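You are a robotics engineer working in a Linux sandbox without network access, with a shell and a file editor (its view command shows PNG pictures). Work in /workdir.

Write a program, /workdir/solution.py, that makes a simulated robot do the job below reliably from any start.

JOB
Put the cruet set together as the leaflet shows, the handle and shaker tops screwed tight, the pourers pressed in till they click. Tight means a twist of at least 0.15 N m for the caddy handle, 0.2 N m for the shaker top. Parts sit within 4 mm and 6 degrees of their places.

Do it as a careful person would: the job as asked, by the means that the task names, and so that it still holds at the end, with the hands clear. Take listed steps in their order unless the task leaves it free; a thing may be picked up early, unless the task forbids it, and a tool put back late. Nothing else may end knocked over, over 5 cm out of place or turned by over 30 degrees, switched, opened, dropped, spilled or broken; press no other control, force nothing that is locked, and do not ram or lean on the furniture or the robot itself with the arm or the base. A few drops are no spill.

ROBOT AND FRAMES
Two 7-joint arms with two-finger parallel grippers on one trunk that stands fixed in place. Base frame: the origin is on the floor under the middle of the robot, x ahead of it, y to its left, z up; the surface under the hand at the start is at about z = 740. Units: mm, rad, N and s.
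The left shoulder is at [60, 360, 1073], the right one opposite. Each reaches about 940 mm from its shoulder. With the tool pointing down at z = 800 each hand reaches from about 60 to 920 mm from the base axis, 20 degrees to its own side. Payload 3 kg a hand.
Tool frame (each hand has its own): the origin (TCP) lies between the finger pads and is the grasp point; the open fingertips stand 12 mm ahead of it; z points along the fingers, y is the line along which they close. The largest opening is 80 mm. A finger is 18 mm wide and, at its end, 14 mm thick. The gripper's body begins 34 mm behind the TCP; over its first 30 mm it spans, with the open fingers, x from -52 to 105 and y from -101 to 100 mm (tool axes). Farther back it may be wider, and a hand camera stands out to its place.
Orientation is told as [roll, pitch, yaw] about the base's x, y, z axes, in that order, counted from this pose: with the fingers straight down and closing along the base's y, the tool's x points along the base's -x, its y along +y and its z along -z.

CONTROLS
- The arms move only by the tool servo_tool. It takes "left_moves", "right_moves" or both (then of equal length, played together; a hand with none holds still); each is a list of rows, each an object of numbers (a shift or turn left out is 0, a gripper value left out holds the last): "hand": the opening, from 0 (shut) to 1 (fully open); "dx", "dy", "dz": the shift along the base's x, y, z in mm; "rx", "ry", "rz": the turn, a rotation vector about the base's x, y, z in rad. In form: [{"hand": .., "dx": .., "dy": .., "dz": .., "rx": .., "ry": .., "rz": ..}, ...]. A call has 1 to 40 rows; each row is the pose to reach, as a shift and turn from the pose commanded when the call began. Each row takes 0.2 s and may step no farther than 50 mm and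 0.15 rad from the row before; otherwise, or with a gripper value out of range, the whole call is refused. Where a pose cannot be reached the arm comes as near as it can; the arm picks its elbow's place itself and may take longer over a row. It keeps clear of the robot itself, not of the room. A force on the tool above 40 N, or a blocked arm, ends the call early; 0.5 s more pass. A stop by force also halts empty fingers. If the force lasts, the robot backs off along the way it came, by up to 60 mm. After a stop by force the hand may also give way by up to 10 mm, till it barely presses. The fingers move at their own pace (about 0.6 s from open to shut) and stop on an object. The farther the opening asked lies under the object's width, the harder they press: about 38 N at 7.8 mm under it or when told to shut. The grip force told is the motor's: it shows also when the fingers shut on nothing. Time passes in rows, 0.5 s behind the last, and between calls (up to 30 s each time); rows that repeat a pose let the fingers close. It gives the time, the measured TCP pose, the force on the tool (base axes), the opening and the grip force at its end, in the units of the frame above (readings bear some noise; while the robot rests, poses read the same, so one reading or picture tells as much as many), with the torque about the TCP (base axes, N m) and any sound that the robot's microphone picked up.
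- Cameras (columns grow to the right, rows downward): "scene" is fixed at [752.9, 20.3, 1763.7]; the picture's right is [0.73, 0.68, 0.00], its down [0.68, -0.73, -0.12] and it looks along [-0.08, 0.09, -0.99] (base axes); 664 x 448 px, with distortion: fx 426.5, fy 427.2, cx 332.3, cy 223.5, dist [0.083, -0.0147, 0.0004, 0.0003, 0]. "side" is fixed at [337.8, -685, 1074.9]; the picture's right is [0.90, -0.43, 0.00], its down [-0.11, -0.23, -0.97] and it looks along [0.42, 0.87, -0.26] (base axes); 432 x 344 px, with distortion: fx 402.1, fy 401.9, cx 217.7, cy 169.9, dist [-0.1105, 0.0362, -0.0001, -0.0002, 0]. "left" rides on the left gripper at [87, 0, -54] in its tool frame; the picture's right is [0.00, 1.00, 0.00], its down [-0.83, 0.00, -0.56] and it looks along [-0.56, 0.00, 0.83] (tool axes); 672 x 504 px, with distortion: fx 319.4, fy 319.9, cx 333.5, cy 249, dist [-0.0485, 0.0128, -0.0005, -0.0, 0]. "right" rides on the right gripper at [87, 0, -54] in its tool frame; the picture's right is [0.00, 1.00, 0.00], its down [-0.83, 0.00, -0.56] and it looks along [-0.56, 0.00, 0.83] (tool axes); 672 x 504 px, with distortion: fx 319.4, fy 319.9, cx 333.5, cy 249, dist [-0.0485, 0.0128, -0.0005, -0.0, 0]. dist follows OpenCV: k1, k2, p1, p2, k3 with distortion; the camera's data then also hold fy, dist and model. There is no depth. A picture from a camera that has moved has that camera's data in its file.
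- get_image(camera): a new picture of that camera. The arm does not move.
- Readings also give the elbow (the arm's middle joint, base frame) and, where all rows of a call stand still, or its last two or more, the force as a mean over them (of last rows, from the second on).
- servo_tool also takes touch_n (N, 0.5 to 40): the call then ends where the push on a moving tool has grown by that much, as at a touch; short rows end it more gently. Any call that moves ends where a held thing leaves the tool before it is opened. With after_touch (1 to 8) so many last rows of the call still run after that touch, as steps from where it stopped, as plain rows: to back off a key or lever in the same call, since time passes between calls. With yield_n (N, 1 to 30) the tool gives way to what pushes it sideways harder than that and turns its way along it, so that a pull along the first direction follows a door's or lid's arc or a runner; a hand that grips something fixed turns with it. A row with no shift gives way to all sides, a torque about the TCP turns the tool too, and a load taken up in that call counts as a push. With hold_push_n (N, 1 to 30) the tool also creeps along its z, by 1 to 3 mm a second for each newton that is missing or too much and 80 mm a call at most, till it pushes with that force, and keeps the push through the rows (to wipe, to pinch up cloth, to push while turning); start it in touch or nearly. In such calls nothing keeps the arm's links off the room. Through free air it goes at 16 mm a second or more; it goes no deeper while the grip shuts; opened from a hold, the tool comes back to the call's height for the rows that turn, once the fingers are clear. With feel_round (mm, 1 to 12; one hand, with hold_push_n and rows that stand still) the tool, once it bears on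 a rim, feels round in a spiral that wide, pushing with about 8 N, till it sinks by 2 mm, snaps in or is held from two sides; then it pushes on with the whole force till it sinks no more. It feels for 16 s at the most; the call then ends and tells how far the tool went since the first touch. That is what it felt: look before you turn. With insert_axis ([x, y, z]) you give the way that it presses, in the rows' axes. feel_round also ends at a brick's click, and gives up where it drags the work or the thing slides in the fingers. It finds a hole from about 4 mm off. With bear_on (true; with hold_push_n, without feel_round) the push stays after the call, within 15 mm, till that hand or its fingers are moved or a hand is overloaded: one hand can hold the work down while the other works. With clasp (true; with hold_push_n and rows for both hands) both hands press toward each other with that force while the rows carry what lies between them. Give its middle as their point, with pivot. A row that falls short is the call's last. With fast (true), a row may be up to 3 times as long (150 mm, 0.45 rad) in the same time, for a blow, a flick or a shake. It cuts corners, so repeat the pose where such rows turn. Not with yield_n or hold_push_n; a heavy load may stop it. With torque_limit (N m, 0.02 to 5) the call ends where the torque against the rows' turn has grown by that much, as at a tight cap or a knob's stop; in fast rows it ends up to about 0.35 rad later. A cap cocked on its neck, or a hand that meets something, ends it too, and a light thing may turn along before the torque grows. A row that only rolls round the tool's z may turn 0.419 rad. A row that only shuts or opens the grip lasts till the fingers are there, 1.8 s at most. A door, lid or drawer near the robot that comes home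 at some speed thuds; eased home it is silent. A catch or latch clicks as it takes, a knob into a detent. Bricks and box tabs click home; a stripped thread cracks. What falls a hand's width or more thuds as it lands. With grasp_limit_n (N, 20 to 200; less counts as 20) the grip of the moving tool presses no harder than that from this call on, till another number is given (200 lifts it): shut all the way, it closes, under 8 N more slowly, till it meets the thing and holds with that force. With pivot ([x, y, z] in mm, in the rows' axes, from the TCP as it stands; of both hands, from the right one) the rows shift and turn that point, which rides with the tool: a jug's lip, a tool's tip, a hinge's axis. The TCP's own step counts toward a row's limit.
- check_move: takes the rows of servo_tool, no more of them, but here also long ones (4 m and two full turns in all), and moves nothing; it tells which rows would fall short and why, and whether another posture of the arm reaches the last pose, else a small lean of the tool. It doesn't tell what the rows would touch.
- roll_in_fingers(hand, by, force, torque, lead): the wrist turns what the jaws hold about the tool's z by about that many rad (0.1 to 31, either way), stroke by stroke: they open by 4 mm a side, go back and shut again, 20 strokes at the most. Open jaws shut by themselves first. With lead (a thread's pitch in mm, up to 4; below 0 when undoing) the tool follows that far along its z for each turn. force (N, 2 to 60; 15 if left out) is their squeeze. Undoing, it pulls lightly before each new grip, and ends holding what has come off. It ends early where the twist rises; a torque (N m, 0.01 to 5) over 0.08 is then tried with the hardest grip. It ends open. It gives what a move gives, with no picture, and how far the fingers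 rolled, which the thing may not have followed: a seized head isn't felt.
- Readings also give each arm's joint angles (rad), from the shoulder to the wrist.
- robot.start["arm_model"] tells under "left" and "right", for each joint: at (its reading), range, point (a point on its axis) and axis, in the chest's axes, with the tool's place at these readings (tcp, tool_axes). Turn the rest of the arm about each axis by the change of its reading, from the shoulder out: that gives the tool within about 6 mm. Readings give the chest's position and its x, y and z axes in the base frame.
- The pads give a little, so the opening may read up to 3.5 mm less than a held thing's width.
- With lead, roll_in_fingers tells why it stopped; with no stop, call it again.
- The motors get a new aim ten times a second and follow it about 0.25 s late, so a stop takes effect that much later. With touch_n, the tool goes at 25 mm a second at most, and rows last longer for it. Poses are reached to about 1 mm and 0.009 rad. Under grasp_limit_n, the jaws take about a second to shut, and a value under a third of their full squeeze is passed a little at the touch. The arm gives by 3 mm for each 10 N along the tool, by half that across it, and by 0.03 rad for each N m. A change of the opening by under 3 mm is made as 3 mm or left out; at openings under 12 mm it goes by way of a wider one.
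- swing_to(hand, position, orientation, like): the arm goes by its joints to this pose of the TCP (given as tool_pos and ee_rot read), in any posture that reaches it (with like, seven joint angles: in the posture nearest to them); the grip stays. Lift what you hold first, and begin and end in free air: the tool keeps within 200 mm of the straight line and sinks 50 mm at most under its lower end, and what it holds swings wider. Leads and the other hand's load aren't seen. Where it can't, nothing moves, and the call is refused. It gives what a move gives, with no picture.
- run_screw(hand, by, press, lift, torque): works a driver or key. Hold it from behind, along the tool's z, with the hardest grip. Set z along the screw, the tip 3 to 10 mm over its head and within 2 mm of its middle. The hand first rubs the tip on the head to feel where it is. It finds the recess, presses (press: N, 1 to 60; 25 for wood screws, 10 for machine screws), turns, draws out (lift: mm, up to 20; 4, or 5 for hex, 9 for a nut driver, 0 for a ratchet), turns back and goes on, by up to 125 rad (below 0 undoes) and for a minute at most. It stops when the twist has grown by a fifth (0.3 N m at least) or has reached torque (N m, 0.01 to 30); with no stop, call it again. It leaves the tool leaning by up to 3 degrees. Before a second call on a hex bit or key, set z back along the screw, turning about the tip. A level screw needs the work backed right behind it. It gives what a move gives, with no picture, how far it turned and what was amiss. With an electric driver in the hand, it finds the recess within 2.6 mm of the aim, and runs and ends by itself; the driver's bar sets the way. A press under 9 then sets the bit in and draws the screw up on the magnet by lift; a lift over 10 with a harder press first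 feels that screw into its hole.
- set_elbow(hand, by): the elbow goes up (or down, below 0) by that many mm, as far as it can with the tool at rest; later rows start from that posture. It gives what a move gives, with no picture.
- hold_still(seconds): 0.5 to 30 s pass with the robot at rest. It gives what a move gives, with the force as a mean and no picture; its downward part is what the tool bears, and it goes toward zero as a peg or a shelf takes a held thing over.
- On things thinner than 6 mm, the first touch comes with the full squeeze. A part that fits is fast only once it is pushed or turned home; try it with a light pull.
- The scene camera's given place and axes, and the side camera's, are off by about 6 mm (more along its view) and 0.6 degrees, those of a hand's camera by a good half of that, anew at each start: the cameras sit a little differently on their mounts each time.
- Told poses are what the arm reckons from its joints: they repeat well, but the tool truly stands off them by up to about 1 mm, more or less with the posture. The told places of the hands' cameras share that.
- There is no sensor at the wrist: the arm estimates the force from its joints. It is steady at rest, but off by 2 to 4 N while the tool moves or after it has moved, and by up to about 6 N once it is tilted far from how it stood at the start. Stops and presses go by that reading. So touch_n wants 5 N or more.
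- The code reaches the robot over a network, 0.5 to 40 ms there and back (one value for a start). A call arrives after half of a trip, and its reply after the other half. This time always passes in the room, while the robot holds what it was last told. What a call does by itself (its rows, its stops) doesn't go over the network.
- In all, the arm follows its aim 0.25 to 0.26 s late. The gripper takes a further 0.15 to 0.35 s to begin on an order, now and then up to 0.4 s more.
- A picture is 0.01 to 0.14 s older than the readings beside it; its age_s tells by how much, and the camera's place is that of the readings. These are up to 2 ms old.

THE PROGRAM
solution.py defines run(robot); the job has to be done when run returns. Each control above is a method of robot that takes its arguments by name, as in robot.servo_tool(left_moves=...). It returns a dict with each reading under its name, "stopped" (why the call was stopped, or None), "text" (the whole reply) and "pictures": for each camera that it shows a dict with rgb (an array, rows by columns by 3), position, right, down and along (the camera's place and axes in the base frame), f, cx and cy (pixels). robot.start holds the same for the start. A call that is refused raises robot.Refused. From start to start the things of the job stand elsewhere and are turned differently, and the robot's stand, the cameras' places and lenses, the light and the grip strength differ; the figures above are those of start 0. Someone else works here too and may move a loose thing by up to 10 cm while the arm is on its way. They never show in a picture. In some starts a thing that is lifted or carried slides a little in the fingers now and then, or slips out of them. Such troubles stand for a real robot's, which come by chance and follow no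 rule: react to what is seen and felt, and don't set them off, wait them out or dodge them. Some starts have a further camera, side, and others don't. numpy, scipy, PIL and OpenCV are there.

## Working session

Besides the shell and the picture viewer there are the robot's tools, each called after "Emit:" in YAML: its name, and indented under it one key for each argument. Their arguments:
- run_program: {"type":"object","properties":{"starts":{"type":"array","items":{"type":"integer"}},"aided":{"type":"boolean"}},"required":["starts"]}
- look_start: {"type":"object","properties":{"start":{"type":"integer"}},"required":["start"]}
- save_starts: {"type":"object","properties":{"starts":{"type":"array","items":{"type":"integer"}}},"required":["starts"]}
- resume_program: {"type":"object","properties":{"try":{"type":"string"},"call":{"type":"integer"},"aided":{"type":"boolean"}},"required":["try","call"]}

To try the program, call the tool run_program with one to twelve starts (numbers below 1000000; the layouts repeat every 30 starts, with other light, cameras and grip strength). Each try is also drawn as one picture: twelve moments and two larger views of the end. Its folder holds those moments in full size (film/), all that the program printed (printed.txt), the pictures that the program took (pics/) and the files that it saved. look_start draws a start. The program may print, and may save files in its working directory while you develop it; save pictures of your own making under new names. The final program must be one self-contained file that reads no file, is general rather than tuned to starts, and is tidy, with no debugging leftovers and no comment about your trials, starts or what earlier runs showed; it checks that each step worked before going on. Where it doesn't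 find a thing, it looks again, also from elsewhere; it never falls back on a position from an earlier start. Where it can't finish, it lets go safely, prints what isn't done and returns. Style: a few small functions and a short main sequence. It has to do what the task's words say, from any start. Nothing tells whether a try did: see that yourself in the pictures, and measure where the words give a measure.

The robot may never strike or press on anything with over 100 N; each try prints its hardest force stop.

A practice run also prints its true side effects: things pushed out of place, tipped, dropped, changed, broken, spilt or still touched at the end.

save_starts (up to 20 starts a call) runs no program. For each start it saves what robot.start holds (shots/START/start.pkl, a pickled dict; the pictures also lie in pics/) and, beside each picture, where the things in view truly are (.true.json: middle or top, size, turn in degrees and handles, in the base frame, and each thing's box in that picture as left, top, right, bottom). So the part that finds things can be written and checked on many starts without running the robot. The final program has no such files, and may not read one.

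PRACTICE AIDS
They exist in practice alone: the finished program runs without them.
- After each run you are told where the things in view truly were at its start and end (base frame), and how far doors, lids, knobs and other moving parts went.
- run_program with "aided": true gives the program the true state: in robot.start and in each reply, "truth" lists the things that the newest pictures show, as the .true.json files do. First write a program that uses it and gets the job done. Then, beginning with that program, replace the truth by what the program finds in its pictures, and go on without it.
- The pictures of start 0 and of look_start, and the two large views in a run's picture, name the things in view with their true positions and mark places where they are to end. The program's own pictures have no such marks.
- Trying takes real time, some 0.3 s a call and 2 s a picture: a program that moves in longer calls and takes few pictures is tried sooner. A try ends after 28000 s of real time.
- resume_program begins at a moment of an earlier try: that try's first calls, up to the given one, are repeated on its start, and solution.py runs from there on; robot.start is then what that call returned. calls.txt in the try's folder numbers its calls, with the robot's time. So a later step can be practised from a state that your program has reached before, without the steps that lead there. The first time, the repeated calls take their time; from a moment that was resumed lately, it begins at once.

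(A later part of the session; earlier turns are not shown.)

```bash
cd /workdir; cat p_job.py
```

```text
# ---------------------------------------------------------------- finding

STILL_THERE = 0.22      # the agreement from which a part counts as being where it is expected
FAR_STATIONS = [(200, 0, 1080), (170, -0.7, 980), (170, 0.7, 980)]
NEAR_STATIONS = [(0, 0, 950), (0, 0, 830), (0, -1.5, 860), (0, 1.5, 860)]


def standing(kind):
    return [spin(yaw) for yaw in np.arange(-kind.period / 2, kind.period / 2, 0.14)] or [spin(0)]


def calibrate(arm, base, stations, radius):
    """Finds the base, and from pictures of it from several sides, how the hand's camera truly sits."""
    for first in range(3):
        views = [arm.look_at(base.place, *stations[first])]
        score, place, turn = search(views, BASE, level(base.place, TABLE), radius, standing(BASE))
        if score < BASE.seen:
            continue
        base.place = place
        views += [arm.look_at(place, *station) for k, station in enumerate(stations) if k != first]
        place, turn, change = refine(views, BASE, place, turn, (10, 10, 0, 0, 0, 0.1), (16, 12, 8, 4, 2, 2, 2),
                                     mount_freedom=(5, 5, 5, 0.01, 0.01, 0.01))
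        scores = [match([View(view.data, arm.mount + change)], BASE, place, turn) for view in views]
        log(" calibrate", arm.name, place, np.array(scores), (arm.mount + change) * [1, 1, 1, 57, 57, 57])  # dev
        if min(scores) > BASE.seen:
            base.place, base.turn, arm.mount = place, turn, arm.mount + change
            return
    raise Trouble("the base is not to be seen")


def postures(part, parts):
    """The heights of the foot and the turns in which the part may be found."""
    kind = part.kind
    if not part.handled or kind is BASE:
        return [(kind.floor, standing(kind))]
    on_plate = [TABLE + 58] if parts[1].seated else []
    lying = [spin(yaw, np.pi / 2) for yaw in np.arange(0, 2 * np.pi, 0.1)]
    return ([(floor, standing(kind)) for floor in {kind.floor, TABLE, TABLE + 5, TABLE + 16, *on_plate}] +
            [(floor + kind.girth, lying) for floor in (TABLE + 2, *on_plate) if kind.waist])


def sighted(views, part, centre, radius, options, others):
    """Searches the pictures for the part in these postures, away from the others; tells whether it was found."""
    taken = [p.middle for p in others if not p.kind.period]
    score, place, turn = max((search(views, part.kind, level(centre, floor), radius, turns, taken)
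                              for floor, turns in options), key=lambda found: found[0])
    log(" sighted", part.name, radius, round(score, 2), place, turn.apply(UP))  # dev
    if score > part.kind.seen:
        part.place, part.turn = place, turn
    return score > part.kind.seen


def locate(arm, wanted, centre, radius, parts):
    """Finds the wanted parts round a centre, looking again from other sides and from farther off if need be.

    The loose parts beside them are checked as well, so that none is taken for another. Clear glass comes last.
    """
    for scope, swing in ((radius, 0), (radius, 0.6), (radius + 100, -0.5), (320, 0)):
        views = [arm.look_at(centre, scope / 2, swing + side, min(850 + 0.8 * scope, 1090)) for side in (-0.4, 0.4)]
        known = [p for p in parts if p.place is not None and not (p in wanted and p.handled)]
        missing = [p for p in wanted if p not in known]
        missing += [p for p in known if not p.seated and span(p.middle - centre) < 120
                    and not sighted(views, p, p.middle, 6, [(p.place[2], [p.turn])], [])]
        for part in sorted(missing, key=lambda p: (p.kind is JAR, p in wanted)):
            area = (centre, scope) if part in wanted else (part.middle, 110)
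            others = [p for p in parts if p.place is not None and p not in missing]
            if sighted(views, part, *area, postures(part, parts), others):
                missing.remove(part)
        wanted = [p for p in wanted if p in missing]
        if not wanted:
            return
    raise Trouble(f"the {wanted[0].name} is not to be seen")


def measure(views, part, freedom, reaches=(8, 4, 2, 2), axes=Rot.identity()):
    """Sharpens the part's place by the pictures; the newest of them must show it there."""
    place, turn, _ = refine(views, part.kind, part.place, part.turn, freedom, reaches, axes)
    score = match(views[-1:], part.kind, place, turn)
    log("   measure", part.name, round(score, 2), place, place - part.place, np.degrees((turn * part.turn.inv()).as_rotvec()))  # dev
    if score < STILL_THERE:
        raise Trouble(f"the {part.name} is not where it was")
    part.place, part.turn = place, turn


def measure_load(arm):
    """Sees how the held part sits in the fingers now, for it may have slid down in them."""
    part, view = arm.load, arm.look()
    places = part.place + np.outer(np.arange(-10, 6, 0.25), UP)
    part.place = places[agreement(view, part.kind, places, part.turn).argmax()]
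    freedom = (0.4, 0.4, 1, 0.01, 0.01, 0.02 * bool(part.kind.period))
    measure([view], part, freedom, (6, 3, 2, 2))
    log("   slid", part.place - places[40])  # dev
    arm.take(part)


def find_caddy(arm, base, plate):
    """Measures the caddy's place and turn, by the plate once that is on; returns the pictures that show it."""
    frames = [(PLATE, 50)] * plate.handled + [(BASE, 0)] * (not plate.fast)
    for height, yaws in ((965, (-0.8, 0.8)), (1000, (-0.4, 1.2)), (1050, (0, 1.5))):
        views = [arm.look_at(base.place, height - 965, yaw - azimuth(base.place - arm.shoulder), height) for yaw in yaws]
        turns, found = [spin(yaw) * base.turn for yaw in np.arange(-5, 6) * 0.14], []
        for radius in (10, 160):
            found += [search(views, kind, level(base.place, TABLE + rise), radius, turns) for kind, rise in frames]
            score, place, turn = max(found, key=lambda f: f[0])
            if score > PLATE.seen:
                break
        log(" caddy", round(score, 2), place, np.degrees(turn.as_rotvec()))  # dev
        if score > 0.3:
            moved = span(place - base.place)
            base.place, base.turn = level(place, TABLE), spin(turn.as_euler("xyz")[2])
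            if moved < 25:
                return views
    raise Trouble("the caddy is not to be seen")


def sits(views, part):
    """Whether the pictures show the part on its seat. Notes its place if they do."""
    kind = part.kind
    freedom = (1.5, 1.5, 2 * (kind.entry < 40), 0.02, 0.02, 0.03 * bool(kind.period))
    place, turn, _ = refine(views, kind, part.rest, part.host.turn, freedom, (6, 3, 2, 2))
    score, off = match(views, kind, place, turn), place - part.seat
    part.seated = score > (STILL_THERE if part.seated else kind.seen) and span(off) < 4 and -4 < off[2] < 4 + kind.proud
    part.fast &= part.seated and off[2] < 4
    log("   seat", part.name, round(score, 2), off, np.degrees(turn.as_rotvec()), part.seated, part.fast)  # dev
    if part.seated:
        part.place, part.turn = place, part.host.turn
    return part.seated


def inspect(arm, part, parts):
    """Measures the caddy, and sees whether the part sits on it; if it doesn't, measures the vessel that it goes on."""
    views = find_caddy(arm, *parts[:2])
    for p in parts[1:]:
        if p.seated:
            p.place, p.turn = p.rest, p.host.turn
    if not (part.handled and sits(views, part)) and not part.host.kind.period:
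        sits(views, part.host)


# ---------------------------------------------------------------- handling

def fan(yaw):
    """Yaws all round, the nearest to this one first."""
    return yaw + np.array(sorted(np.arange(-15, 16) * 0.2, key=abs))


def clearest(arm, poses, opening, parts):
    """The first of the poses that leaves the hand room among the parts, or else the one that leaves the most."""
    poses = [pose for pose in poses if arm.can_twist_to(pose)]
    points = hand_points(opening)
    return max(poses, key=lambda pose: min(np.maximum(*gaps(points, pose, parts)).min(), 9))


def grasp(arm, part, poses, parts):
    """Comes down to the clearest of the poses, following the part by eye on the way, and shuts the fingers on it."""
    kind, views = part.kind, []
    width = 2 * kind.girth - 1 if part.lying else kind.width
    pose = clearest(arm, poses, width + 22, [p for p in parts if p is not part])
    offset = pose[:3] - part.place
    arm.travel(aloft(pose))
    arm.grip(width + 22)
    above = 28 + (kind.girth if part.lying else kind.height - offset[2])
    for height in (max(arm.pose[2] - pose[2], above), above, 0):
        arm.move(np.array([*(part.place + offset + height * UP), *pose[3:]]), touch_n=8)
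        views.append(arm.look())
        measure(views, part, leeway(kind, part.turn))
    if np.linalg.norm(part.place + offset - arm.pose[:3]) > 1:
        arm.move(np.array([*(part.place + offset), *pose[3:]]), touch_n=8)
    arm.grip(0)
    log(" grasp", part.name, arm.reply["time"], arm.pose, arm.read("gripper_width"), arm.read("finger_force"))  # dev
    part.handled, part.seated = True, False
    if abs(arm.read("gripper_width") - width) > 3:
        raise Trouble(f"the fingers missed the {part.name}")
    across = turn_of(arm.pose).apply([0, 1, 0])
    part.place = part.place + across * ((arm.pose[:3] - part.place - offset) @ across)
    if not kind.period and not part.lying:
        part.turn = spin(pose[5])
    arm.take(part)


def pick(arm, part, parts, yaws=fan(0)):
    """Takes a part from above: the plate through its two big holes, a lying part round its waist."""
    kind = part.kind
    point = part.place + part.axis * (kind.waist if part.lying else kind.grip)
    floor = point[2] - kind.girth if part.lying else min(part.place[2], TABLE + 5)
    point[2] = max(point[2], floor + 13.5)
    if kind is PLATE:
        poses = [arm.posed(point, part.turn * spin(yaw)) for yaw in (np.pi / 4, -3 * np.pi / 4)]
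    else:
        poses = [arm.over(point, yaw) for yaw in (azimuth(part.axis) + np.array([0, np.pi]) if part.lying else yaws)]
    grasp(arm, part, poses, parts)


def carry(arm, places, turn, parts):
    """Carries the held part over these places in short, careful steps, no higher than the things on the way call for."""
    part = arm.load
    points = np.vstack([hand_points(arm.width), arm.hold[0] + arm.hold[1].apply(part.kind.bulk)])
    others = [p for p in parts if p is not part]

    def clearing(pose):
        aside, above = gaps(points, pose, others)
        return pose[2] + max(SKIM - lowest(pose, points), 7 - above[aside < 10].min(initial=np.inf))

    way = [level(pose, 0) for pose in (arm.pose, *(arm.bringing(place, turn) for place in places))]
    way = way[:1] + subdivide(way, 12)
    heights = [clearing(pose) for pose in way]
    log(" carry", part.name, arm.reply["time"], np.round(heights[::2]).astype(int), way[-1])  # dev
    for k in range(0, len(way), 2):
        height = max(heights[k:k + 3])
        if not -15 < height - arm.pose[2] < 2:
            arm.move(level(arm.pose, height))
        height = max(height, arm.pose[2])
        if k + 1 < len(way) and arm.play([level(pose, height) for pose in way[k + 1:k + 3]], touch_n=10):
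            raise Trouble(f"the {part.name} met something on the way")


def set_down(arm, place, turn, entry=0.0):
    """Lines the held part up just over the rim of its place and lowers it till it rests there."""
    part, play = arm.load, 2.5 + entry / 10
    for shift in (0 * UP, 0 * UP, *(0.8 * heading(angle) for angle in (0, 2.1, 4.2))):
        start = place + shift + (entry + 3) * UP
        arm.move(level(arm.pose, max(arm.pose[2], arm.bringing(start, turn)[2])))
        measure_load(arm)
        for share in (1, 1 / 2, 1 / 3):
            arm.move(arm.pose + share * (arm.bringing(start, turn) - arm.pose), touch_n=8)
        touched = arm.sink(entry + 7 + play, 8)
        log(" set_down", part.name, arm.reply["time"], touched, part.place - place)  # dev
        if touched and abs(part.place[2] - place[2]) < play:
            return
    raise Trouble(f"the {part.name} does not go into its place")


def let_go(arm):
    """Opens the fingers a little, and takes the hand straight up."""
    arm.grip(arm.read("gripper_width") + 16)
    arm.move(aloft(arm.pose))


def put_down(arm):
    """Lowers the held part till it touches, and lets go of it."""
    arm.load = None
    arm.sink(lowest(arm.pose) - TABLE, 6)
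    let_go(arm)


def put_aside(arm, turn, parts):
    """Puts the held part down on the arm's spare spot."""
    carry(arm, [arm.spare - turn.apply(arm.load.kind.height / 2 * UP)], turn, parts)
    put_down(arm)


def stand_up(arm, part, parts):
    """Lays a fallen part where there is room, and takes it there at a slant so that the hand can turn it upright.

    A tall part is then stood on the table and taken from above; a short one stays in the slanted hand.
    """
    yaw = azimuth(arm.spare - arm.shoulder) + np.pi / 2
    pick(arm, part, parts)
    put_aside(arm, spin(yaw - azimuth(part.axis)) * part.turn, parts)
    locate(arm, [part], arm.spare, 70, parts)
    if part.lying:
        point = part.place + part.axis * part.kind.waist + 5 * UP
        grasp(arm, part, [arm.posed(point, spin(azimuth(part.axis), 0.7))], parts)
        if part.kind.waist > 55:
            put_aside(arm, spin(yaw), parts)
            locate(arm, [part], arm.spare, 70, parts)
    if not arm.load and part.lying:
        raise Trouble(f"the {part.name} does not stand")


def recover(arm, parts):
    """Puts aside what the hand still holds, or else down where it is, and frees the hand."""
    for way_out in (lambda: put_aside(arm, arm.load.turn, parts), lambda: put_down(arm), lambda: let_go(arm)):
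        with suppress(Trouble, arm.robot.Refused):
            return way_out() if arm.load else let_go(arm)


# ---------------------------------------------------------------- fastening

def regrip(arm, part, yaw):
    """Opens the fingers round a seated part, turns the hand to the yaw and takes the part anew."""
    height = part.seat[2] + part.kind.grip + 1.5
    arm.grip(part.kind.width + 12)
    arm.move(arm.over(level(part.place, height), yaw))
    measure([arm.look()], part, (1, 1, 2, 0, 0, 0))
    pose = arm.over(level(part.place, height), yaw)
    if span(pose - arm.pose) > 0.7:
        arm.move(pose)
    arm.grip(0)
    if abs(arm.read("gripper_width") - part.kind.width) > 3:
        raise Trouble(f"the fingers missed the {part.name}")


def stroke(arm, part, arc, push, torque):
    """Pushes on the held part and turns it clockwise; returns the angle turned and whether the torque stopped it."""
    before = arm.pose[5]
    if push > 15:
        arm.servo([{"dz": -0.08 * push * k} for k in (1, 2, 3)])
    rows = [{"rz": -float(angle)} for angle in [0] * 4 + list(np.linspace(0, arc, int(arc / 0.14) + 2)[1:])]
    stopped = arm.servo(rows, hold_push_n=push, torque_limit=torque)
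    log("   stroke", arm.reply["time"], push, round(before - arm.pose[5], 2), torque, arm.pose, arm.read("ft_force"), arm.read("moment"))  # dev
    angle, pressed = before - arm.pose[5], arm.read("ft_force")[2]
    if pressed > 4:
        arm.servo([{"dz": 0.35 * float(pressed)}])
    part.place = level(arm.pose[:3], part.place[2])
    return angle, "torque" in (stopped or "")


def screw(arm, part, yaw, arc, thread, firm):
    """Runs the held part down its thread, then tightens it under a firm push till the torque has stopped it twice.

    A stop eases the twist again, so the last strokes go on till the fingers or the jar slip.
    """
    arm.load, stops, pulled_up = None, 0, 0.0
    while part.wound < thread:
        part.wound += max(stroke(arm, part, arc, 9, 0.35)[0], 0.4)
        regrip(arm, part, yaw)
    for _ in range(14):
        angle, stopped = stroke(arm, part, 0.5, firm, 0.3 if stops < 2 else 0.9)
        pulled_up += angle * (stops >= 2)
        stops += stopped
        if pulled_up > 0.85:
            return
        regrip(arm, part, yaw)
    raise Trouble(f"the {part.name} does not come tight")


def press(arm, part):
    """Presses the held part home till it clicks; if the fingers slide, their tips press on its shoulder."""
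    arm.load = None
    for force, on_shoulder in ((22, False), (30, False), (30, True), (39, True)):
        if "snap" in arm.reply["text"]:
            return
        if on_shoulder:
            arm.grip(part.kind.width + 12)
            arm.move(level(arm.pose, part.seat[2] + 42))
            arm.grip(12)
        arm.sink(force * 0.5 + 6, force, step=0.8)
    if "snap" not in arm.reply["text"]:
        raise Trouble(f"the {part.name} does not click")


# ---------------------------------------------------------------- the job

def list_parts():
    """The parts in the leaflet's order."""
    base = Part("base", BASE)
    plate = Part("gallery plate", PLATE, base, (0, 0, 50))
    handle = Part("handle", HANDLE, plate, (0, 0, 8))
    jars = [Part(f"{name} jar", JAR, plate, (39 * s, 39 * s, -34)) for name, s in (("first", 1), ("second", -1))]
    tops = [Part(f"top of the {jar.name}", TOP, jar, (0, 0, 79)) for jar in jars]
    bottles = [Part("oil bottle", OIL, plate, (-39, 39, -34)), Part("vinegar bottle", VINEGAR, plate, (39, -39, -34))]
    pourers = [Part(f"pourer of the {bottle.name}", POURER, bottle, (0, 0, 108)) for bottle in bottles]
    return [base, plate, handle, *jars, *tops, *bottles, *pourers]


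def survey(left, right, parts):
    """Finds every part; returns the free spot in front of the lane between the trays."""
    base, plate, handle = parts[:3]
    jars, tops, bottles, pourers = (parts[k:k + 2] for k in (3, 5, 7, 9))
    base.place = np.array([670.0, 50.0, TABLE])
    for arm, other in ((right, left), (left, right)):
        other.park()
        calibrate(arm, base, FAR_STATIONS, 300)
    locate(left, [plate, handle], np.array([700.0, 300.0, TABLE]), 300, parts)
    locate(left, pourers, plate.place + (60, 0, 0), 130, parts)
    left.park()
    locate(right, tops + bottles, np.array([700.0, -220.0, TABLE]), 300, parts)
    locate(right, jars, np.mean([p.place for p in tops + bottles], axis=0), 130, parts)
    for pair in (jars, tops, pourers):
        pair[0].place, pair[1].place = sorted((p.place for p in pair), key=lambda place: abs(place[1] - base.place[1]))
    spot = np.array([min(p.place[0] for p in tops) - 180, (tops[0].place[1] + plate.place[1] - 25) / 2, TABLE])
    for arm in (left, right):
        arm.spare = spot + (-10, 230 * arm.side, 0)
    return spot


def place_base(left, right, parts, spot):
    """Sets the base down on the free spot with a corner to the front, and calibrates both cameras on it."""
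    base = parts[0]
    arm, other = sorted((left, right), key=lambda a: span(base.place - a.shoulder))
    other.park()
    locate(arm, [base], base.place, 130, parts)
    if span(base.place - spot) > 15:
        pick(arm, base, parts)
        turn = spin(wrap(np.pi / 4 - base.turn.as_rotvec()[2], np.pi / 2)) * base.turn
        carry(arm, [spot + 40 * heading(0), spot], turn, parts)
        set_down(arm, spot, turn)
        let_go(arm)
    calibrate(arm, base, NEAR_STATIONS, 130)
    arm.park()
    calibrate(other, base, NEAR_STATIONS, 130)
    base.turn = spin(wrap(base.turn.as_rotvec()[2] + np.pi / 4, np.pi / 2) - np.pi / 4)
    base.seated = base.fast = True


def working_yaws(arm, part, centre):
    """The yaws in which the hand may hold a part on its seat; for a part that is turned, where each stroke begins."""
    if part.kind is HANDLE:
        return [1.5]
    return [azimuth(part.seat - centre) + 0.55] if part.kind in (JAR, TOP) else fan(0)


def bring(arm, part, parts):
    """Fetches the part and sets it on its seat, coming round the caddy from the side; the hand still holds it."""
    base, kind = parts[0], part.kind
    locate(arm, [part], part.middle, 130, parts)
    if part.lying:
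        stand_up(arm, part, parts)
    if not arm.load:
        pick(arm, part, parts)
    rest, part.wound = part.rest, 0.0
    if kind is PLATE:
        yaws = base.turn.as_rotvec()[2] + np.array([0, np.pi])
    else:
        yaws = fan(azimuth(rest - arm.shoulder)) if part.lying else working_yaws(arm, part, base.place)
    poses = [arm.bringing(rest, spin(yaw)) for yaw in yaws]
    turn = turn_of(clearest(arm, poses, kind.width + 16, [p for p in parts if p not in (part, part.host)])) * arm.hold[1]
    side = azimuth(part.place - base.place)
    if span(rest - base.place) > 20:
        outward = azimuth(rest - base.place)
        side = outward + np.clip(wrap(side - outward), -1, 1)
    carry(arm, [base.place + (200 if kind is PLATE else 130) * heading(side), rest], turn, parts)
    set_down(arm, rest, turn, kind.entry)
    part.seated = True


def fit(left, right, part, parts):
    """Brings the part to its seat if it is not there, fastens it, and sees that it sits."""
    kind = part.kind
    arm, other = (left, right) if kind in (PLATE, HANDLE, POURER) else (right, left)
    other.park()
    log("=====", part.name, arm.reply["time"])  # dev
    inspect(arm, part, parts)
    if not part.host.fast:
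        raise Trouble(f"the {part.host.name} has left its place")
    if not part.seated:
        bring(arm, part, parts)
    yaws = working_yaws(arm, part, parts[0].place)
    if kind.proud and (not arm.load or abs(arm.pose[4]) > 0.6):
        let_go(arm)
        pick(arm, part, parts, yaws)
    if kind is HANDLE:
        screw(arm, part, yaws[0], arc=3.0, thread=6.1 * 2 * np.pi, firm=12)
    elif kind is TOP:
        screw(arm, part, yaws[0], arc=1.1, thread=1.5 * 2 * np.pi, firm=25)
    elif kind is POURER:
        press(arm, part)
    let_go(arm)
    part.seated = part.fast = True
    inspect(arm, part, parts)
    if not part.fast:
        raise Trouble(f"the {part.name} does not sit in its place")


def run(robot):
    left, right = Arm(robot, "left"), Arm(robot, "right")
    parts, spot, troubles = list_parts(), None, 0
    while troubles < 12 and not all(part.fast for part in parts):
        part = next(part for part in parts if not part.fast)
        try:
            if spot is None:
                spot = survey(left, right, parts)
            elif part.kind is BASE:
                place_base(left, right, parts, spot)
            else:
                fit(left, right, part, parts)
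        except (Trouble, robot.Refused) as trouble:
            print("Trouble:", trouble)
            log("TROUBLE", trouble)  # dev
            troubles, part.handled, part.fast = troubles + 1, True, False
            for arm in (left, right):
                recover(arm, parts)
    for arm in (left, right):
        with suppress(Trouble, robot.Refused):
            arm.park()
    undone = [part.name for part in parts if not part.fast]
    print("Not done: " + ", ".join(undone) if undone else "The cruet set is assembled.")
```

```bash
cd /workdir; cat hooks.py; cat mkdrops.py; cat drops.py; cat rl.py; ls runs | tail -15
```

```text
# dev hooks
import pickle
_NAMES = {BASE: 'caddy base', PLATE: 'gallery plate', HANDLE: 'caddy handle', JAR: 'shaker jar', TOP: 'shaker top', OIL: 'oil bottle', VINEGAR: 'vinegar bottle', POURER: 'pourer'}
_H = {BASE: 68, PLATE: 8, HANDLE: 118, JAR: 90, TOP: 18, OIL: 122, VINEGAR: 122, POURER: 56}
_LOG, _truth, _parts = [], [], []
def note(self, r):
    global _truth
    _truth = r.get('truth') or []
    _LOG.append(dict(arm=self.name, mount=self.mount.copy(), truth=_truth, time=self.reply['time'], pose=self.pose,
                     load=self.load and self.load.name,
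                     parts=[(p.name, None if p.place is None else p.place.copy(), p.turn.as_rotvec(), p.seated, p.fast) for p in _parts]))
    pickle.dump(_LOG, open('log.pkl', 'wb'))
    log('   pic', len(_LOG), self.name, self.reply['time'])
def _err(part):
    c = [t for t in _truth if t['name'] == _NAMES[part.kind]]
    if not c or part.place is None: return 'no truth'
    mid = part.place + part.axis * _H[part.kind] / 2
    t = min(c, key=lambda t: np.linalg.norm(np.array(t['centre']) - mid))
    return f"err {mid - t['centre']} true {t['centre']} yaw {t.get('yaw')} tilt {t.get('tilt')}"
def _wrap(f, show):
    def g(*a, **k):
        try: return f(*a, **k)
        finally:
            for p in show(*a) if _truth else (): log('     T', p.name, _err(p))
    return g
measure = _wrap(measure, lambda views, part, *a: [part])
inspect = _wrap(inspect, lambda arm, part, parts: [part.host, part])
locate = _wrap(locate, lambda arm, wanted, *a: wanted)
_list = list_parts
def list_parts():
    _parts[:] = _list()
    return _parts
import pickle,sys
PLAN=eval(sys.argv[1])
D={}
for s,p in PLAN.items():
    st=pickle.load(open(f'shots/{s}/start.pkl','rb'));D[tuple(int(round(v)) for v in st['left_tool_pos'])]=p
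open('drops.py','w').write('''
_PLAN = %r
_play, _count = Arm.play, {}
def _dropping(self, poses, **o):
    key = min(_PLAN, key=lambda k: np.abs(np.array(k) - self.robot.start['left_tool_pos']).max())
    plan = _PLAN[key] if np.abs(np.array(key) - self.robot.start['left_tool_pos']).max() < 1.5 else {}
    if o.get('touch_n') == 10 and self.load and self.load.name in plan:
        n = _count[self.load.name] = _count.get(self.load.name, 0) + 1
        at, tilt = plan[self.load.name]
        if n == at:
            go = lambda rows: self.robot.servo_tool(**{self.name + '_moves': rows})
            ax = turn_of(self.pose).apply([0, 1, 0]) * tilt
            rows = lambda a: [dict(rx=float(a[0] * k / 5), ry=float(a[1] * k / 5)) for k in range(1, 6)]
            log('DROP', self.load.name, self.pose)
            if tilt: go(rows(ax))
            go([{'hand': min(1.0, float(self.width + 16) / 80)}]); go([{'dz': 25.}, {'dz': 50.}])
            if tilt: go(rows(-ax))
            go([{'hand': 0}])
            return self.servo([{}])
    return _play(self, poses, **o)
Arm.play = _dropping
''' % D)

_PLAN = {(469, 221, 1007): {'handle': (9, 0.4), 'pourer of the oil bottle': (9, 0.5)}, (535, 214, 1090): {'gallery plate': (7, 0), 'first jar': (8, -0.6)}, (458, 297, 1088): {'top of the first jar': (6, 0), 'oil bottle': (11, 0.55)}, (642, 219, 1086): {'base': (3, 0), 'vinegar bottle': (4, -0.55), 'pourer of the vinegar bottle': (4, 0)}}
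_play, _count = Arm.play, {}
def _dropping(self, poses, **o):
    key = min(_PLAN, key=lambda k: np.abs(np.array(k) - self.robot.start['left_tool_pos']).max())
    plan = _PLAN[key] if np.abs(np.array(key) - self.robot.start['left_tool_pos']).max() < 1.5 else {}
    if o.get('touch_n') == 10 and self.load and self.load.name in plan:
        n = _count[self.load.name] = _count.get(self.load.name, 0) + 1
        at, tilt = plan[self.load.name]
        if n == at:
            go = lambda rows: self.robot.servo_tool(**{self.name + '_moves': rows})
            ax = turn_of(self.pose).apply([0, 1, 0]) * tilt
            rows = lambda a: [dict(rx=float(a[0] * k / 5), ry=float(a[1] * k / 5)) for k in range(1, 6)]
            log('DROP', self.load.name, self.pose)
            if tilt: go(rows(ax))
            go([{'hand': min(1.0, float(self.width + 16) / 80)}]); go([{'dz': 25.}, {'dz': 50.}])
            if tilt: go(rows(-ax))
            go([{'hand': 0}])
            return self.servo([{}])
    return _play(self, poses, **o)
Arm.play = _dropping
import pickle,glob,re,numpy as np
from tools import load,hcat,vcat
from data import *
def runlog(run,s):
    d=f'runs/{run}_start{s}/';L=pickle.load(open(d+'log.pkl','rb'))
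    fs=[f for f in sorted(glob.glob(d+'pics/*.png')) if '/000_' not in f]
    assert len(fs)==len(L),(len(fs),len(L))
    for e,f in zip(L,fs): e['file']=f
    import os
    txt=open(d+('log.txt' if os.path.exists(d+'log.txt') else 'printed.txt')).read().split('\n');k=None
    for l in txt:
        m=re.match(r'\s+pic (\d+)',l)
        if m: k=int(m.group(1))-1;L[k]['after']=[]
        elif k is not None: L[k]['after'].append(l)
    return L
def view(e,mount=None):
    d=load(e['file']);d['position']=e.get('tcp',e['pose'][:3])-42*d['down']-93.5*d['along']
    return View(d,e['mount'] if mount is None else mount)
019_start9
020_start1
021_start1
021_start10
021_start12
021_start13
021_start15
021_start16
021_start17
021_start18
021_start19
021_start2
021_start8
021_start9
022_start9
```

```bash
cd /workdir; cat mock.py; ls runs/021* | head -30
```

```text
"""kinematic mock: catches python/logic errors and hand collisions"""
import sys,json,pickle,numpy as np
import solution as S
from solution import *
from data import things,KINDS as _K
import glob
s=int(sys.argv[1]);DROPS=dict(a.split('=') for a in sys.argv[2:])
T={}
for f in glob.glob(f'shots/{s}/pics/000_*.true.json'):
    t=json.load(open(f));t=t if isinstance(t,list) else t['things']
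    for x in t: T[(x['name'],tuple(np.round(np.array(x['centre'])/20)))]=x
NK={v:k for k,v in S._NAMES.items()}
class O: pass
W=[]
for x in T.values():
    if x['name'] in NK:
        o=O();o.kind=NK[x['name']];o.place=np.array(x['centre'],float)-[0,0,S._H[o.kind]/2];o.place[2]=o.kind.floor;o.turn=spin(np.radians(x['yaw'])*bool(o.kind.period));o.name=x['name'];o.on=False;W.append(o)
assert len(W)==11,len(W)
rng=np.random.default_rng(s)
def mid(o): return o.place+o.turn.apply(UP)*o.kind.height/2
def near(kind,place,turn):
    c=[o for o in W if o.kind is kind and o.turn.apply(UP)@turn.apply(UP)>.95]
    return min(c,key=lambda o:np.linalg.norm(o.place-place)) if c else None
def eq(o,turn):
    if o.kind.period: return spin(turn.as_euler('xyz')[2]+wrap(o.turn.as_euler('xyz')[2]-turn.as_euler('xyz')[2],o.kind.period))
    a,b=turn.apply(UP),o.turn.apply(UP);return Rot.from_rotvec(np.cross(a,b))*turn
def refine(views,kind,place,turn,*a,**k):
    o=near(kind,place,turn)
    if o is None or np.linalg.norm(o.place-place)>8: return place,turn,np.zeros(6)
    return o.place.copy(),eq(o,turn),np.zeros(6)
def match(views,kind,place,turn):
    o=near(kind,place,turn);return .8 if o and np.linalg.norm(o.place-place)<1 else .05
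def agreement(view,kind,places,turn): return -np.linalg.norm(places-near(kind,places.mean(0),turn).place,axis=1)
def search(views,kind,centre,radius,turns,taken=(),step=3):
    for o in W:
        if o.kind is kind and span(mid(o)-centre)<radius+3 and abs(o.place[2]-centre[2])<4 and all(span(mid(o)-t)>22 for t in taken):
            if kind.period: t=min(turns,key=lambda t:abs(wrap(t.as_euler('xyz')[2]-o.turn.as_euler('xyz')[2],kind.period)))
            else: t=max(turns,key=lambda t:t.apply(UP)@o.turn.apply(UP))
            if t.apply(UP)@o.turn.apply(UP)>.95: return .8,o.place.copy(),eq(o,t)
    return .1,centre,turns[0]
class View:
    def __init__(s,data,mount=None): s.data=data
for f in (refine,match,agreement,search,View): setattr(S,f.__name__,f)
S.note=lambda *a:0
def support(o):
    if o.turn.apply(UP)[2]<.7: return 740+o.kind.girth
    z=740
    for h in W:
        if h is o: continue
        d=span(h.place-o.place)
        if h.kind is BASE and d<3 and o.kind is PLATE: z=790
        if h.kind is BASE and d<3 and o.kind is HANDLE: z=804
        if h.kind is BASE and abs(d-55)<3 and o.kind.entry>40: z=756
        if d<3 and o.kind is TOP and h.kind is JAR: z=839
        if d<3 and o.kind is POURER and h.kind in(OIL,VINEGAR): z=865.4
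    return z
class Robot:
    class Refused(Exception): pass
    def __init__(r):
        st=pickle.load(open(f'shots/{s}/start.pkl','rb'));r.t=0;r.calls=0;r.hit=set()
        r.h={n:dict(p=np.array(st[n+'_tool_pos'],float),R=Rot.identity(),w=80.,o=None,n=0,wound=0) for n in('left','right')};r.start=r.reply()
    def reply(r,stopped=None,text=''):
        d=dict(time=round(r.t,1),stopped=stopped,text=text)
        for n,h in r.h.items(): d.update({n+'_tool_pos':h['p'].copy(),n+'_ee_rot':h['R'].as_euler('xyz'),n+'_ft_force':np.zeros(3),n+'_moment':np.zeros(3),n+'_gripper_width':h['w'],n+'_finger_force':0})
        return d
    def get_image(r,camera): d=r.reply();d['pictures']={camera:dict(down=UP,along=UP)};return d
    def check(r,n):
        h=r.h[n];P=h['p']+h['R'].apply(hand_points(h['w']))
        if P[:,2].min()<740: r.hit.add((n,'table',round(r.t)))
        for o in W:
            if span(mid(o)-h['p'])<220 and o is not h['o'] and o.kind.profile is not None:
                q=o.turn.inv().apply(P-o.place);g=np.interp(q[:,2],o.kind.profile[:,1],o.kind.profile[:,0],-9,-9)
                if (span(q.T)<g-1.5).any(): r.hit.add((n,o.name,round(r.t)))
        a=azimuth(h['p']-[60,360*(1 if n=='left' else -1),0])-h['R'].as_euler('xyz')[2];a=wrap(a+.8)-.8
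        if not -3.6<a<2.05: r.hit.add((n,'wrist',round(r.t)))
    def servo_tool(r,left_moves=None,right_moves=None,touch_n=None,hold_push_n=None,torque_limit=None):
        n='left' if left_moves else 'right';rows=left_moves or right_moves;h=r.h[n];p0,R0=h['p'].copy(),h['R'];r.calls+=1
        assert 1<=len(rows)<=40,len(rows)
        for row in rows:
            p=p0+[row.get(k,0) for k in('dx','dy','dz')];R=Rot.from_rotvec([row.get(k,0) for k in('rx','ry','rz')])*R0
            assert np.linalg.norm(p-h['p'])<=50 and (R*h['R'].inv()).magnitude()<=.15,(row,np.linalg.norm(p-h['p']),(R*h['R'].inv()).magnitude())
            r.t+=max(.2,np.linalg.norm(p-h['p'])/25*bool(touch_n));dz=p[2]-h['p'][2];h['p'],h['R']=p,R;o=h['o']
            if 'hand' in row:
                assert 0<=row['hand']<=1;h['w'],h['o']=80*row['hand'],None;r.t+=1
                if not row['hand']:
                    for o in W:
                        ly=o.turn.apply(UP)[2]<.7;g=o.place+o.turn.apply(UP)*(o.kind.waist if ly else o.kind.grip)
                        if np.linalg.norm(g-p)<10: h.update(w=2*o.kind.girth-1 if ly else o.kind.width,o=o,hold=(R.inv().apply(o.place-p),R.inv()*o.turn),n=0)
            elif o:
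                o.place,o.turn=p+R.apply(h['hold'][0]),R*h['hold'][1]
                z=support(o)
                if dz<0 and o.place[2]<z:
                    h['p'][2]+=z-o.place[2];o.place[2]=z;r.t+=.5
                    return r.reply('touch' if touch_n else None,'heard: snap' if touch_n and touch_n>20 else '')
                if touch_n==10: h['n']+=1
                if h['n']==9 and o.name in DROPS:
                    how=DROPS.pop(o.name);print('DROP',o.name,how)
                    if how=='catch': h['w']-=7;h['hold']=(h['hold'][0]-[0,0,10],h['hold'][1]);return r.reply()
                    h['o'],h['w']=None,0
                    o.turn=spin(rng.uniform(-3,3),np.pi/2) if how=='lie' else spin(o.turn.as_euler('xyz')[2]);o.place[2]=support(o);return r.reply('left the tool')
            r.check(n)
        r.t+=.5
        if hold_push_n and h['o']: h['o'].place[2]=798 if h['o'].kind is HANDLE else 835;h['hold']=(h['R'].inv().apply(h['o'].place-h['p']),h['hold'][1])
        return r.reply('torque' if torque_limit==.3 else None)
rb=Robot();S.run(rb)
print('time',rb.t,'calls',rb.calls,'hits',sorted(rb.hit,key=lambda h:h[2])[:12])
b=[o for o in W if o.kind is BASE][0]
print([(o.name[:6],*np.round(o.place-b.place).astype(int).tolist()) for o in W])
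runs/021_start1:
calls.txt
film
film.png
log.pkl
log.txt
pics
printed.txt
solution.py

runs/021_start10:
calls.txt
film
film.png
log.pkl
log.txt
pics
printed.txt
solution.py

runs/021_start12:
calls.txt
film
film.png
log.pkl
log.txt
pics
printed.txt
solution.py
```

```bash
cd /workdir; grep -n -v "pic \|search\|     T " runs/021_start15/log.txt | sed -n '/top of the second/,/oil bottle/p' | cut -c1-260 | head -90
```

```text
36: sighted top of the second jar 300 0.77 [ 680.79 -312.4   745.  ] [0. 0. 1.]
38: sighted oil bottle 300 0.48 [ 824.45 -209.46  745.  ] [0. 0. 1.]
50: sighted top of the second jar 6 0.77 [ 681.09 -311.81  745.  ] [0. 0. 1.]
52: sighted oil bottle 6 0.58 [ 824.65 -208.82  745.  ] [0. 0. 1.]
295: sighted top of the second jar 6 0.78 [ 681.73 -311.82  745.  ] [0. 0. 1.]
297: sighted vinegar bottle 6 0.63 [ 828.32 -309.05  745.  ] [0. 0. 1.]
300:   measure second jar 0.53 [ 752.88 -310.05  745.  ] [-1.63  0.39  0.  ] [0. 0. 0.]
303:   measure second jar 0.61 [ 752.94 -310.2   745.  ] [ 0.07 -0.16  0.  ] [0. 0. 0.]
306:   measure second jar 0.58 [ 753.1  -310.12  745.  ] [0.16 0.08 0.  ] [0. 0. 0.]
308: grasp second jar 576.9 [ 752.4  -310.2   819.8     0.     -0.      0.01] 37.4 29.2
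309: carry second jar 576.9 [843 843 843 843 843 845 843 843 843 843 843 843 843 843 843 843 889 843 843 843 875 879 879 879] [450.73  41.1    0.     0.    -0.     3.29]
311:   measure second jar 0.53 [450.35  40.73 805.2 ] [-0.01  0.11  0.45] [-0.04  0.51  0.  ]
313:   slid [-0.01  0.11  0.7 ]
314:   stop 626.5 [451.1   40.6  831.    -0.     0.01   3.29] [0.6 0.3 0.5] stopped in row 25 (right hand): the force on the tool changed by as much as was asked; the commanded pose now lies on the row's line, as far along as the tool got []
315: set_down second jar 626.5 True [ 1.07 -0.14  0.89]
319: caddy 0.61 [500.82  19.09 790.63] [ -0.34   0.22 -68.76]
320:   seat second jar 0.65 [ 0.38 -1.35  0.  ] [ -0.08  -0.94 -68.76] True True
323:===== top of the first jar 641.3
327: caddy 0.62 [500.64  19.13 790.56] [ -0.33   0.16 -68.56]
328:   seat first jar 0.32 [-0.96 -0.17  0.  ] [ -0.05   0.23 -68.56] True True
334: sighted top of the first jar 6 0.73 [ 679.85 -211.84  745.  ] [0. 0. 1.]
336: sighted top of the second jar 6 0.73 [ 681.64 -311.9   745.  ] [0. 0. 1.]
339:   measure top of the first jar 0.78 [ 679.78 -211.65  745.  ] [-0.06  0.18  0.  ] [0. 0. 0.]
342:   measure top of the first jar 0.7 [ 680.36 -211.67  745.  ] [ 0.57 -0.01  0.  ] [0. 0. 0.]
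345:   measure top of the first jar 0.64 [ 680.52 -211.68  745.  ] [ 0.17 -0.02  0.  ] [0. 0. 0.]
347: grasp top of the first jar 668.2 [ 680.3  -211.8   760.1     0.      0.01   -0.  ] 37.4 29.0
348: carry top of the first jar 668.2 [783 783 783 783 783 783 819 819 845 868 868 868] [550.01  -3.12   0.     0.     0.01   0.13]
350:   measure top of the first jar 0.65 [549.89  -3.08 854.11] [-0.19 -0.02  0.21] [ 0.21 -0.12 -0.  ]
352:   slid [-0.19 -0.02  0.71]
353:   stop 692.7 [551.1   -3.   853.9    0.     0.01   0.12] [0.1 0.1 2.7] stopped in row 8 (right hand): the force on the tool changed by as much as was asked; the commanded pose now lies on the row's line, as far along as the tool got []
354: set_down top of the first jar 692.7 True [0.9  0.07 0.51]
355:   stroke 695.6 9 1.09 0.35 [551.1   -2.8  853.4   -0.     0.    -0.97] [-1.  -0.7  5.9] [-0.02 -0.17 -0.08]
357:   measure top of the first jar 0.68 [551.04  -2.56 839.33] [-0.06  0.24 -0.18] [0. 0. 0.]
359:   stroke 705.9 9 1.1 0.35 [551.3   -2.8  849.1    0.     0.    -0.97] [-0.7  1.7  8.6] [ 0.07 -0.12  0.03]
361:   measure top of the first jar 0.68 [551.86  -2.34 839.11] [ 0.96  0.36 -0.22] [0. 0. 0.]
363:   stroke 715.3 9 1.09 0.35 [552.6   -2.6  850.8    0.    -0.    -0.97] [-3.1 -2.1  9.5] [ 0.12 -0.11 -0.01]
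365:   measure top of the first jar 0.7 [551.92  -2.55 838.33] [-0.18  0.05 -0.78] [0. 0. 0.]
367:   stroke 725.3 9 1.1 0.35 [551.9   -2.7  851.1    0.    -0.    -0.97] [-0.5 -1.   7.7] [0.12 0.19 0.  ]
369:   measure top of the first jar 0.67 [551.95  -1.95 837.99] [ 0.05  0.65 -0.34] [0. 0. 0.]
371:   stroke 735.1 9 1.11 0.35 [552.3   -2.1  850.6   -0.     0.    -0.98] [-2.6 -0.2  9.1] [-0.18 -0.14 -0.04]
373:   measure top of the first jar 0.69 [552.1   -2.05 837.5 ] [-0.1   0.05 -0.49] [0. 0. 0.]
375:   stop 743.6 [552.5   -2.2  851.     0.     0.    -0.24] [ 0.  -0.1  0.5] stopped in row 8 (right hand): the torque grew by the amount asked; the commanded pose is now the measured one []
376:   stroke 743.6 9 0.37 0.35 [552.5   -2.2  851.     0.     0.    -0.24] [ 0.  -0.1  0.5] [-0.03  0.   -0.08]
378:   measure top of the first jar 0.69 [552.    -2.46 837.8 ] [-0.5  -0.26  0.3 ] [0. 0. 0.]
380:   stroke 751.0 9 1.1 0.35 [552.8   -2.8  850.7    0.     0.    -0.97] [-2.8 -0.7  8.9] [ 0.27  0.15 -0.08]
382:   measure top of the first jar 0.69 [552.12  -2.24 836.84] [-0.68  0.66 -0.96] [0. 0. 0.]
384:   stroke 761.3 9 1.09 0.35 [552.6   -2.7  851.2   -0.    -0.    -0.97] [-0.1 -0.8  7. ] [0.18 0.08 0.07]
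386:   measure top of the first jar 0.71 [552.35  -2.44 836.73] [-0.25  0.26 -0.11] [0. 0. 0.]
388:   stroke 770.5 9 1.1 0.35 [552.8   -2.4  851.4   -0.     0.    -0.97] [-1.3 -0.2  9.5] [ 0.02  0.05 -0.12]
390:   measure top of the first jar 0.69 [552.34  -2.37 835.86] [-0.26  0.03 -0.87] [0. 0. 0.]
392:   stroke 781.2 9 1.09 0.35 [552.3   -2.5  851.3   -0.     0.    -0.96] [-0.6  0.   6.9] [0.06 0.01 0.03]
394:   measure top of the first jar 0.71 [552.54  -2.46 835.94] [0.24 0.04 0.09] [0. 0. 0.]
396:   stop 790.2 [553.1   -2.6  850.4    0.    -0.     0.09] [-0.7  0.1  3.8] stopped in row 5 (right hand): the torque grew by the amount asked; the commanded pose is now the measured one []
397:   stroke 790.2 25 0.03 0.3 [553.1   -2.6  850.4    0.    -0.     0.09] [-0.7  0.1  3.8] [ 0.01 -0.02 -0.14]
399:   measure top of the first jar 0.72 [552.43  -2.61 835.6 ] [-0.67 -0.01 -0.34] [0. 0. 0.]
401:   stop 796.2 [554.2  -2.1 850.2   0.   -0.    0.1] [ 0.3 -0.9  0.7] stopped in row 6 (right hand): the torque grew by the amount asked; the commanded pose is now the measured one []
402:   stroke 796.2 25 0.03 0.3 [554.2  -2.1 850.2   0.   -0.    0.1] [ 0.3 -0.9  0.7] [-0.07 -0.09  0.04]
404:   measure top of the first jar 0.73 [552.48  -2.48 835.77] [-1.72 -0.38  0.17] [0. 0. 0.]
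406:   stroke 803.6 25 0.49 0.9 [554.2   -2.8  847.5    0.01   0.    -0.37] [-1.7 -2.5 20.5] [-0.01  0.22  0.13]
408:   measure top of the first jar 0.72 [552.28  -2.21 835.74] [-1.62  0.59 -0.03] [0. 0. 0.]
410:   stroke 812.4 25 0.5 0.9 [553.7   -2.6  845.9    0.    -0.    -0.37] [-4.5 -4.2 25.7] [ 0.04 -0.14  0.04]
414: caddy 0.6 [501.16  19.31 790.26] [ -0.37   0.04 -68.55]
415:   seat top of the first jar 0.54 [0.03 0.63 0.17] [ -0.57   0.26 -68.55] True True
418:===== top of the second jar 822.2
422: caddy 0.59 [501.09  18.97 790.6 ] [ -0.37   0.38 -68.39]
423:   seat second jar 0.65 [ 1.45 -1.84  0.  ] [ -0.09  -1.87 -68.38] True True
429: sighted top of the second jar 6 0.75 [ 681.74 -311.73  745.  ] [0. 0. 1.]
432:   measure top of the second jar 0.8 [ 681.54 -311.78  745.  ] [-0.19 -0.05  0.  ] [0. 0. 0.]
435:   measure top of the second jar 0.68 [ 682.34 -311.7   745.  ] [0.79 0.08 0.  ] [0. 0. 0.]
438:   measure top of the second jar 0.72 [ 682.66 -311.59  745.  ] [0.32 0.11 0.  ] [0. 0. 0.]
440: grasp top of the second jar 849.0 [ 682.4 -311.5  759.7    0.     0.     0. ] 37.4 28.5
441: carry top of the second jar 849.0 [783 783 783 783 783 783 783 783 783 783 783 783 783 797 816 819 783 783 875 875 875 875] [452.17  39.07   0.     0.     0.     3.31]
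443:   measure top of the second jar 0.7 [452.88  39.28 861.32] [0.22 0.07 0.07] [-0.04  0.31  0.  ]
445:   slid [0.22 0.07 0.32]
446:   stop 891.3 [452.5  39.4 860.9  -0.    0.    3.3] [0.8 1.4 0.9] stopped in row 5 (right hand): the force on the tool changed by as much as was asked; the commanded pose now lies on the row's line, as far along as the tool got []
447: set_down top of the second jar 891.3 True [0.57 0.47 7.52]
449:   measure top of the second jar 0.69 [452.45  39.47 849.73] [ 0.25 -0.03  0.56] [-0.19  0.85 -0.  ]
451:   slid [ 0.25 -0.03  0.31]
452:   stop 896.7 [451.2   38.9  860.9    0.     0.03   3.3 ] [ 0.6 -1.5  1.2] stopped in row 5 (right hand): the force on the tool changed by as much as was asked; the commanded pose now lies on the row's line, as far along as the tool got []
453: set_down top of the second jar 896.7 True [-0.17 -0.04  7.84]
455:   measure top of the second jar 0.7 [451.91  38.9  848.99] [0.07 0.04 0.05] [-0.18  0.29 -0.  ]
457:   slid [0.07 0.04 0.05]
458:   stop 901.9 [452.4   39.3  860.9    0.     0.03   3.3 ] [-0.1  0.6  1.2] stopped in row 4 (right hand): the force on the tool changed by as much as was asked; the commanded pose now lies on the row's line, as far along as the tool got []
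459: set_down top of the second jar 901.9 True [1.1  0.4  7.89]
461:   measure top of the second jar 0.68 [452.99  38.53 849.48] [0.08 0.   0.09] [-0.12  0.25  0.  ]
463:   slid [0.08 0.   0.09]
464:   stop 907.2 [450.5   39.9  858.8   -0.     0.03   3.31] [ 0.8 -0.7  1.3] stopped in row 5 (right hand): the force on the tool changed by as much as was asked; the commanded pose now lies on the row's line, as far along as the tool got []
465: set_down top of the second jar 907.2 True [-0.64  1.08  5.89]
467:   measure top of the second jar 0.69 [451.47  40.23 849.91] [0.19 0.02 0.48] [-0.35  0.92  0.  ]
469:   slid [0.19 0.02 0.23]
```

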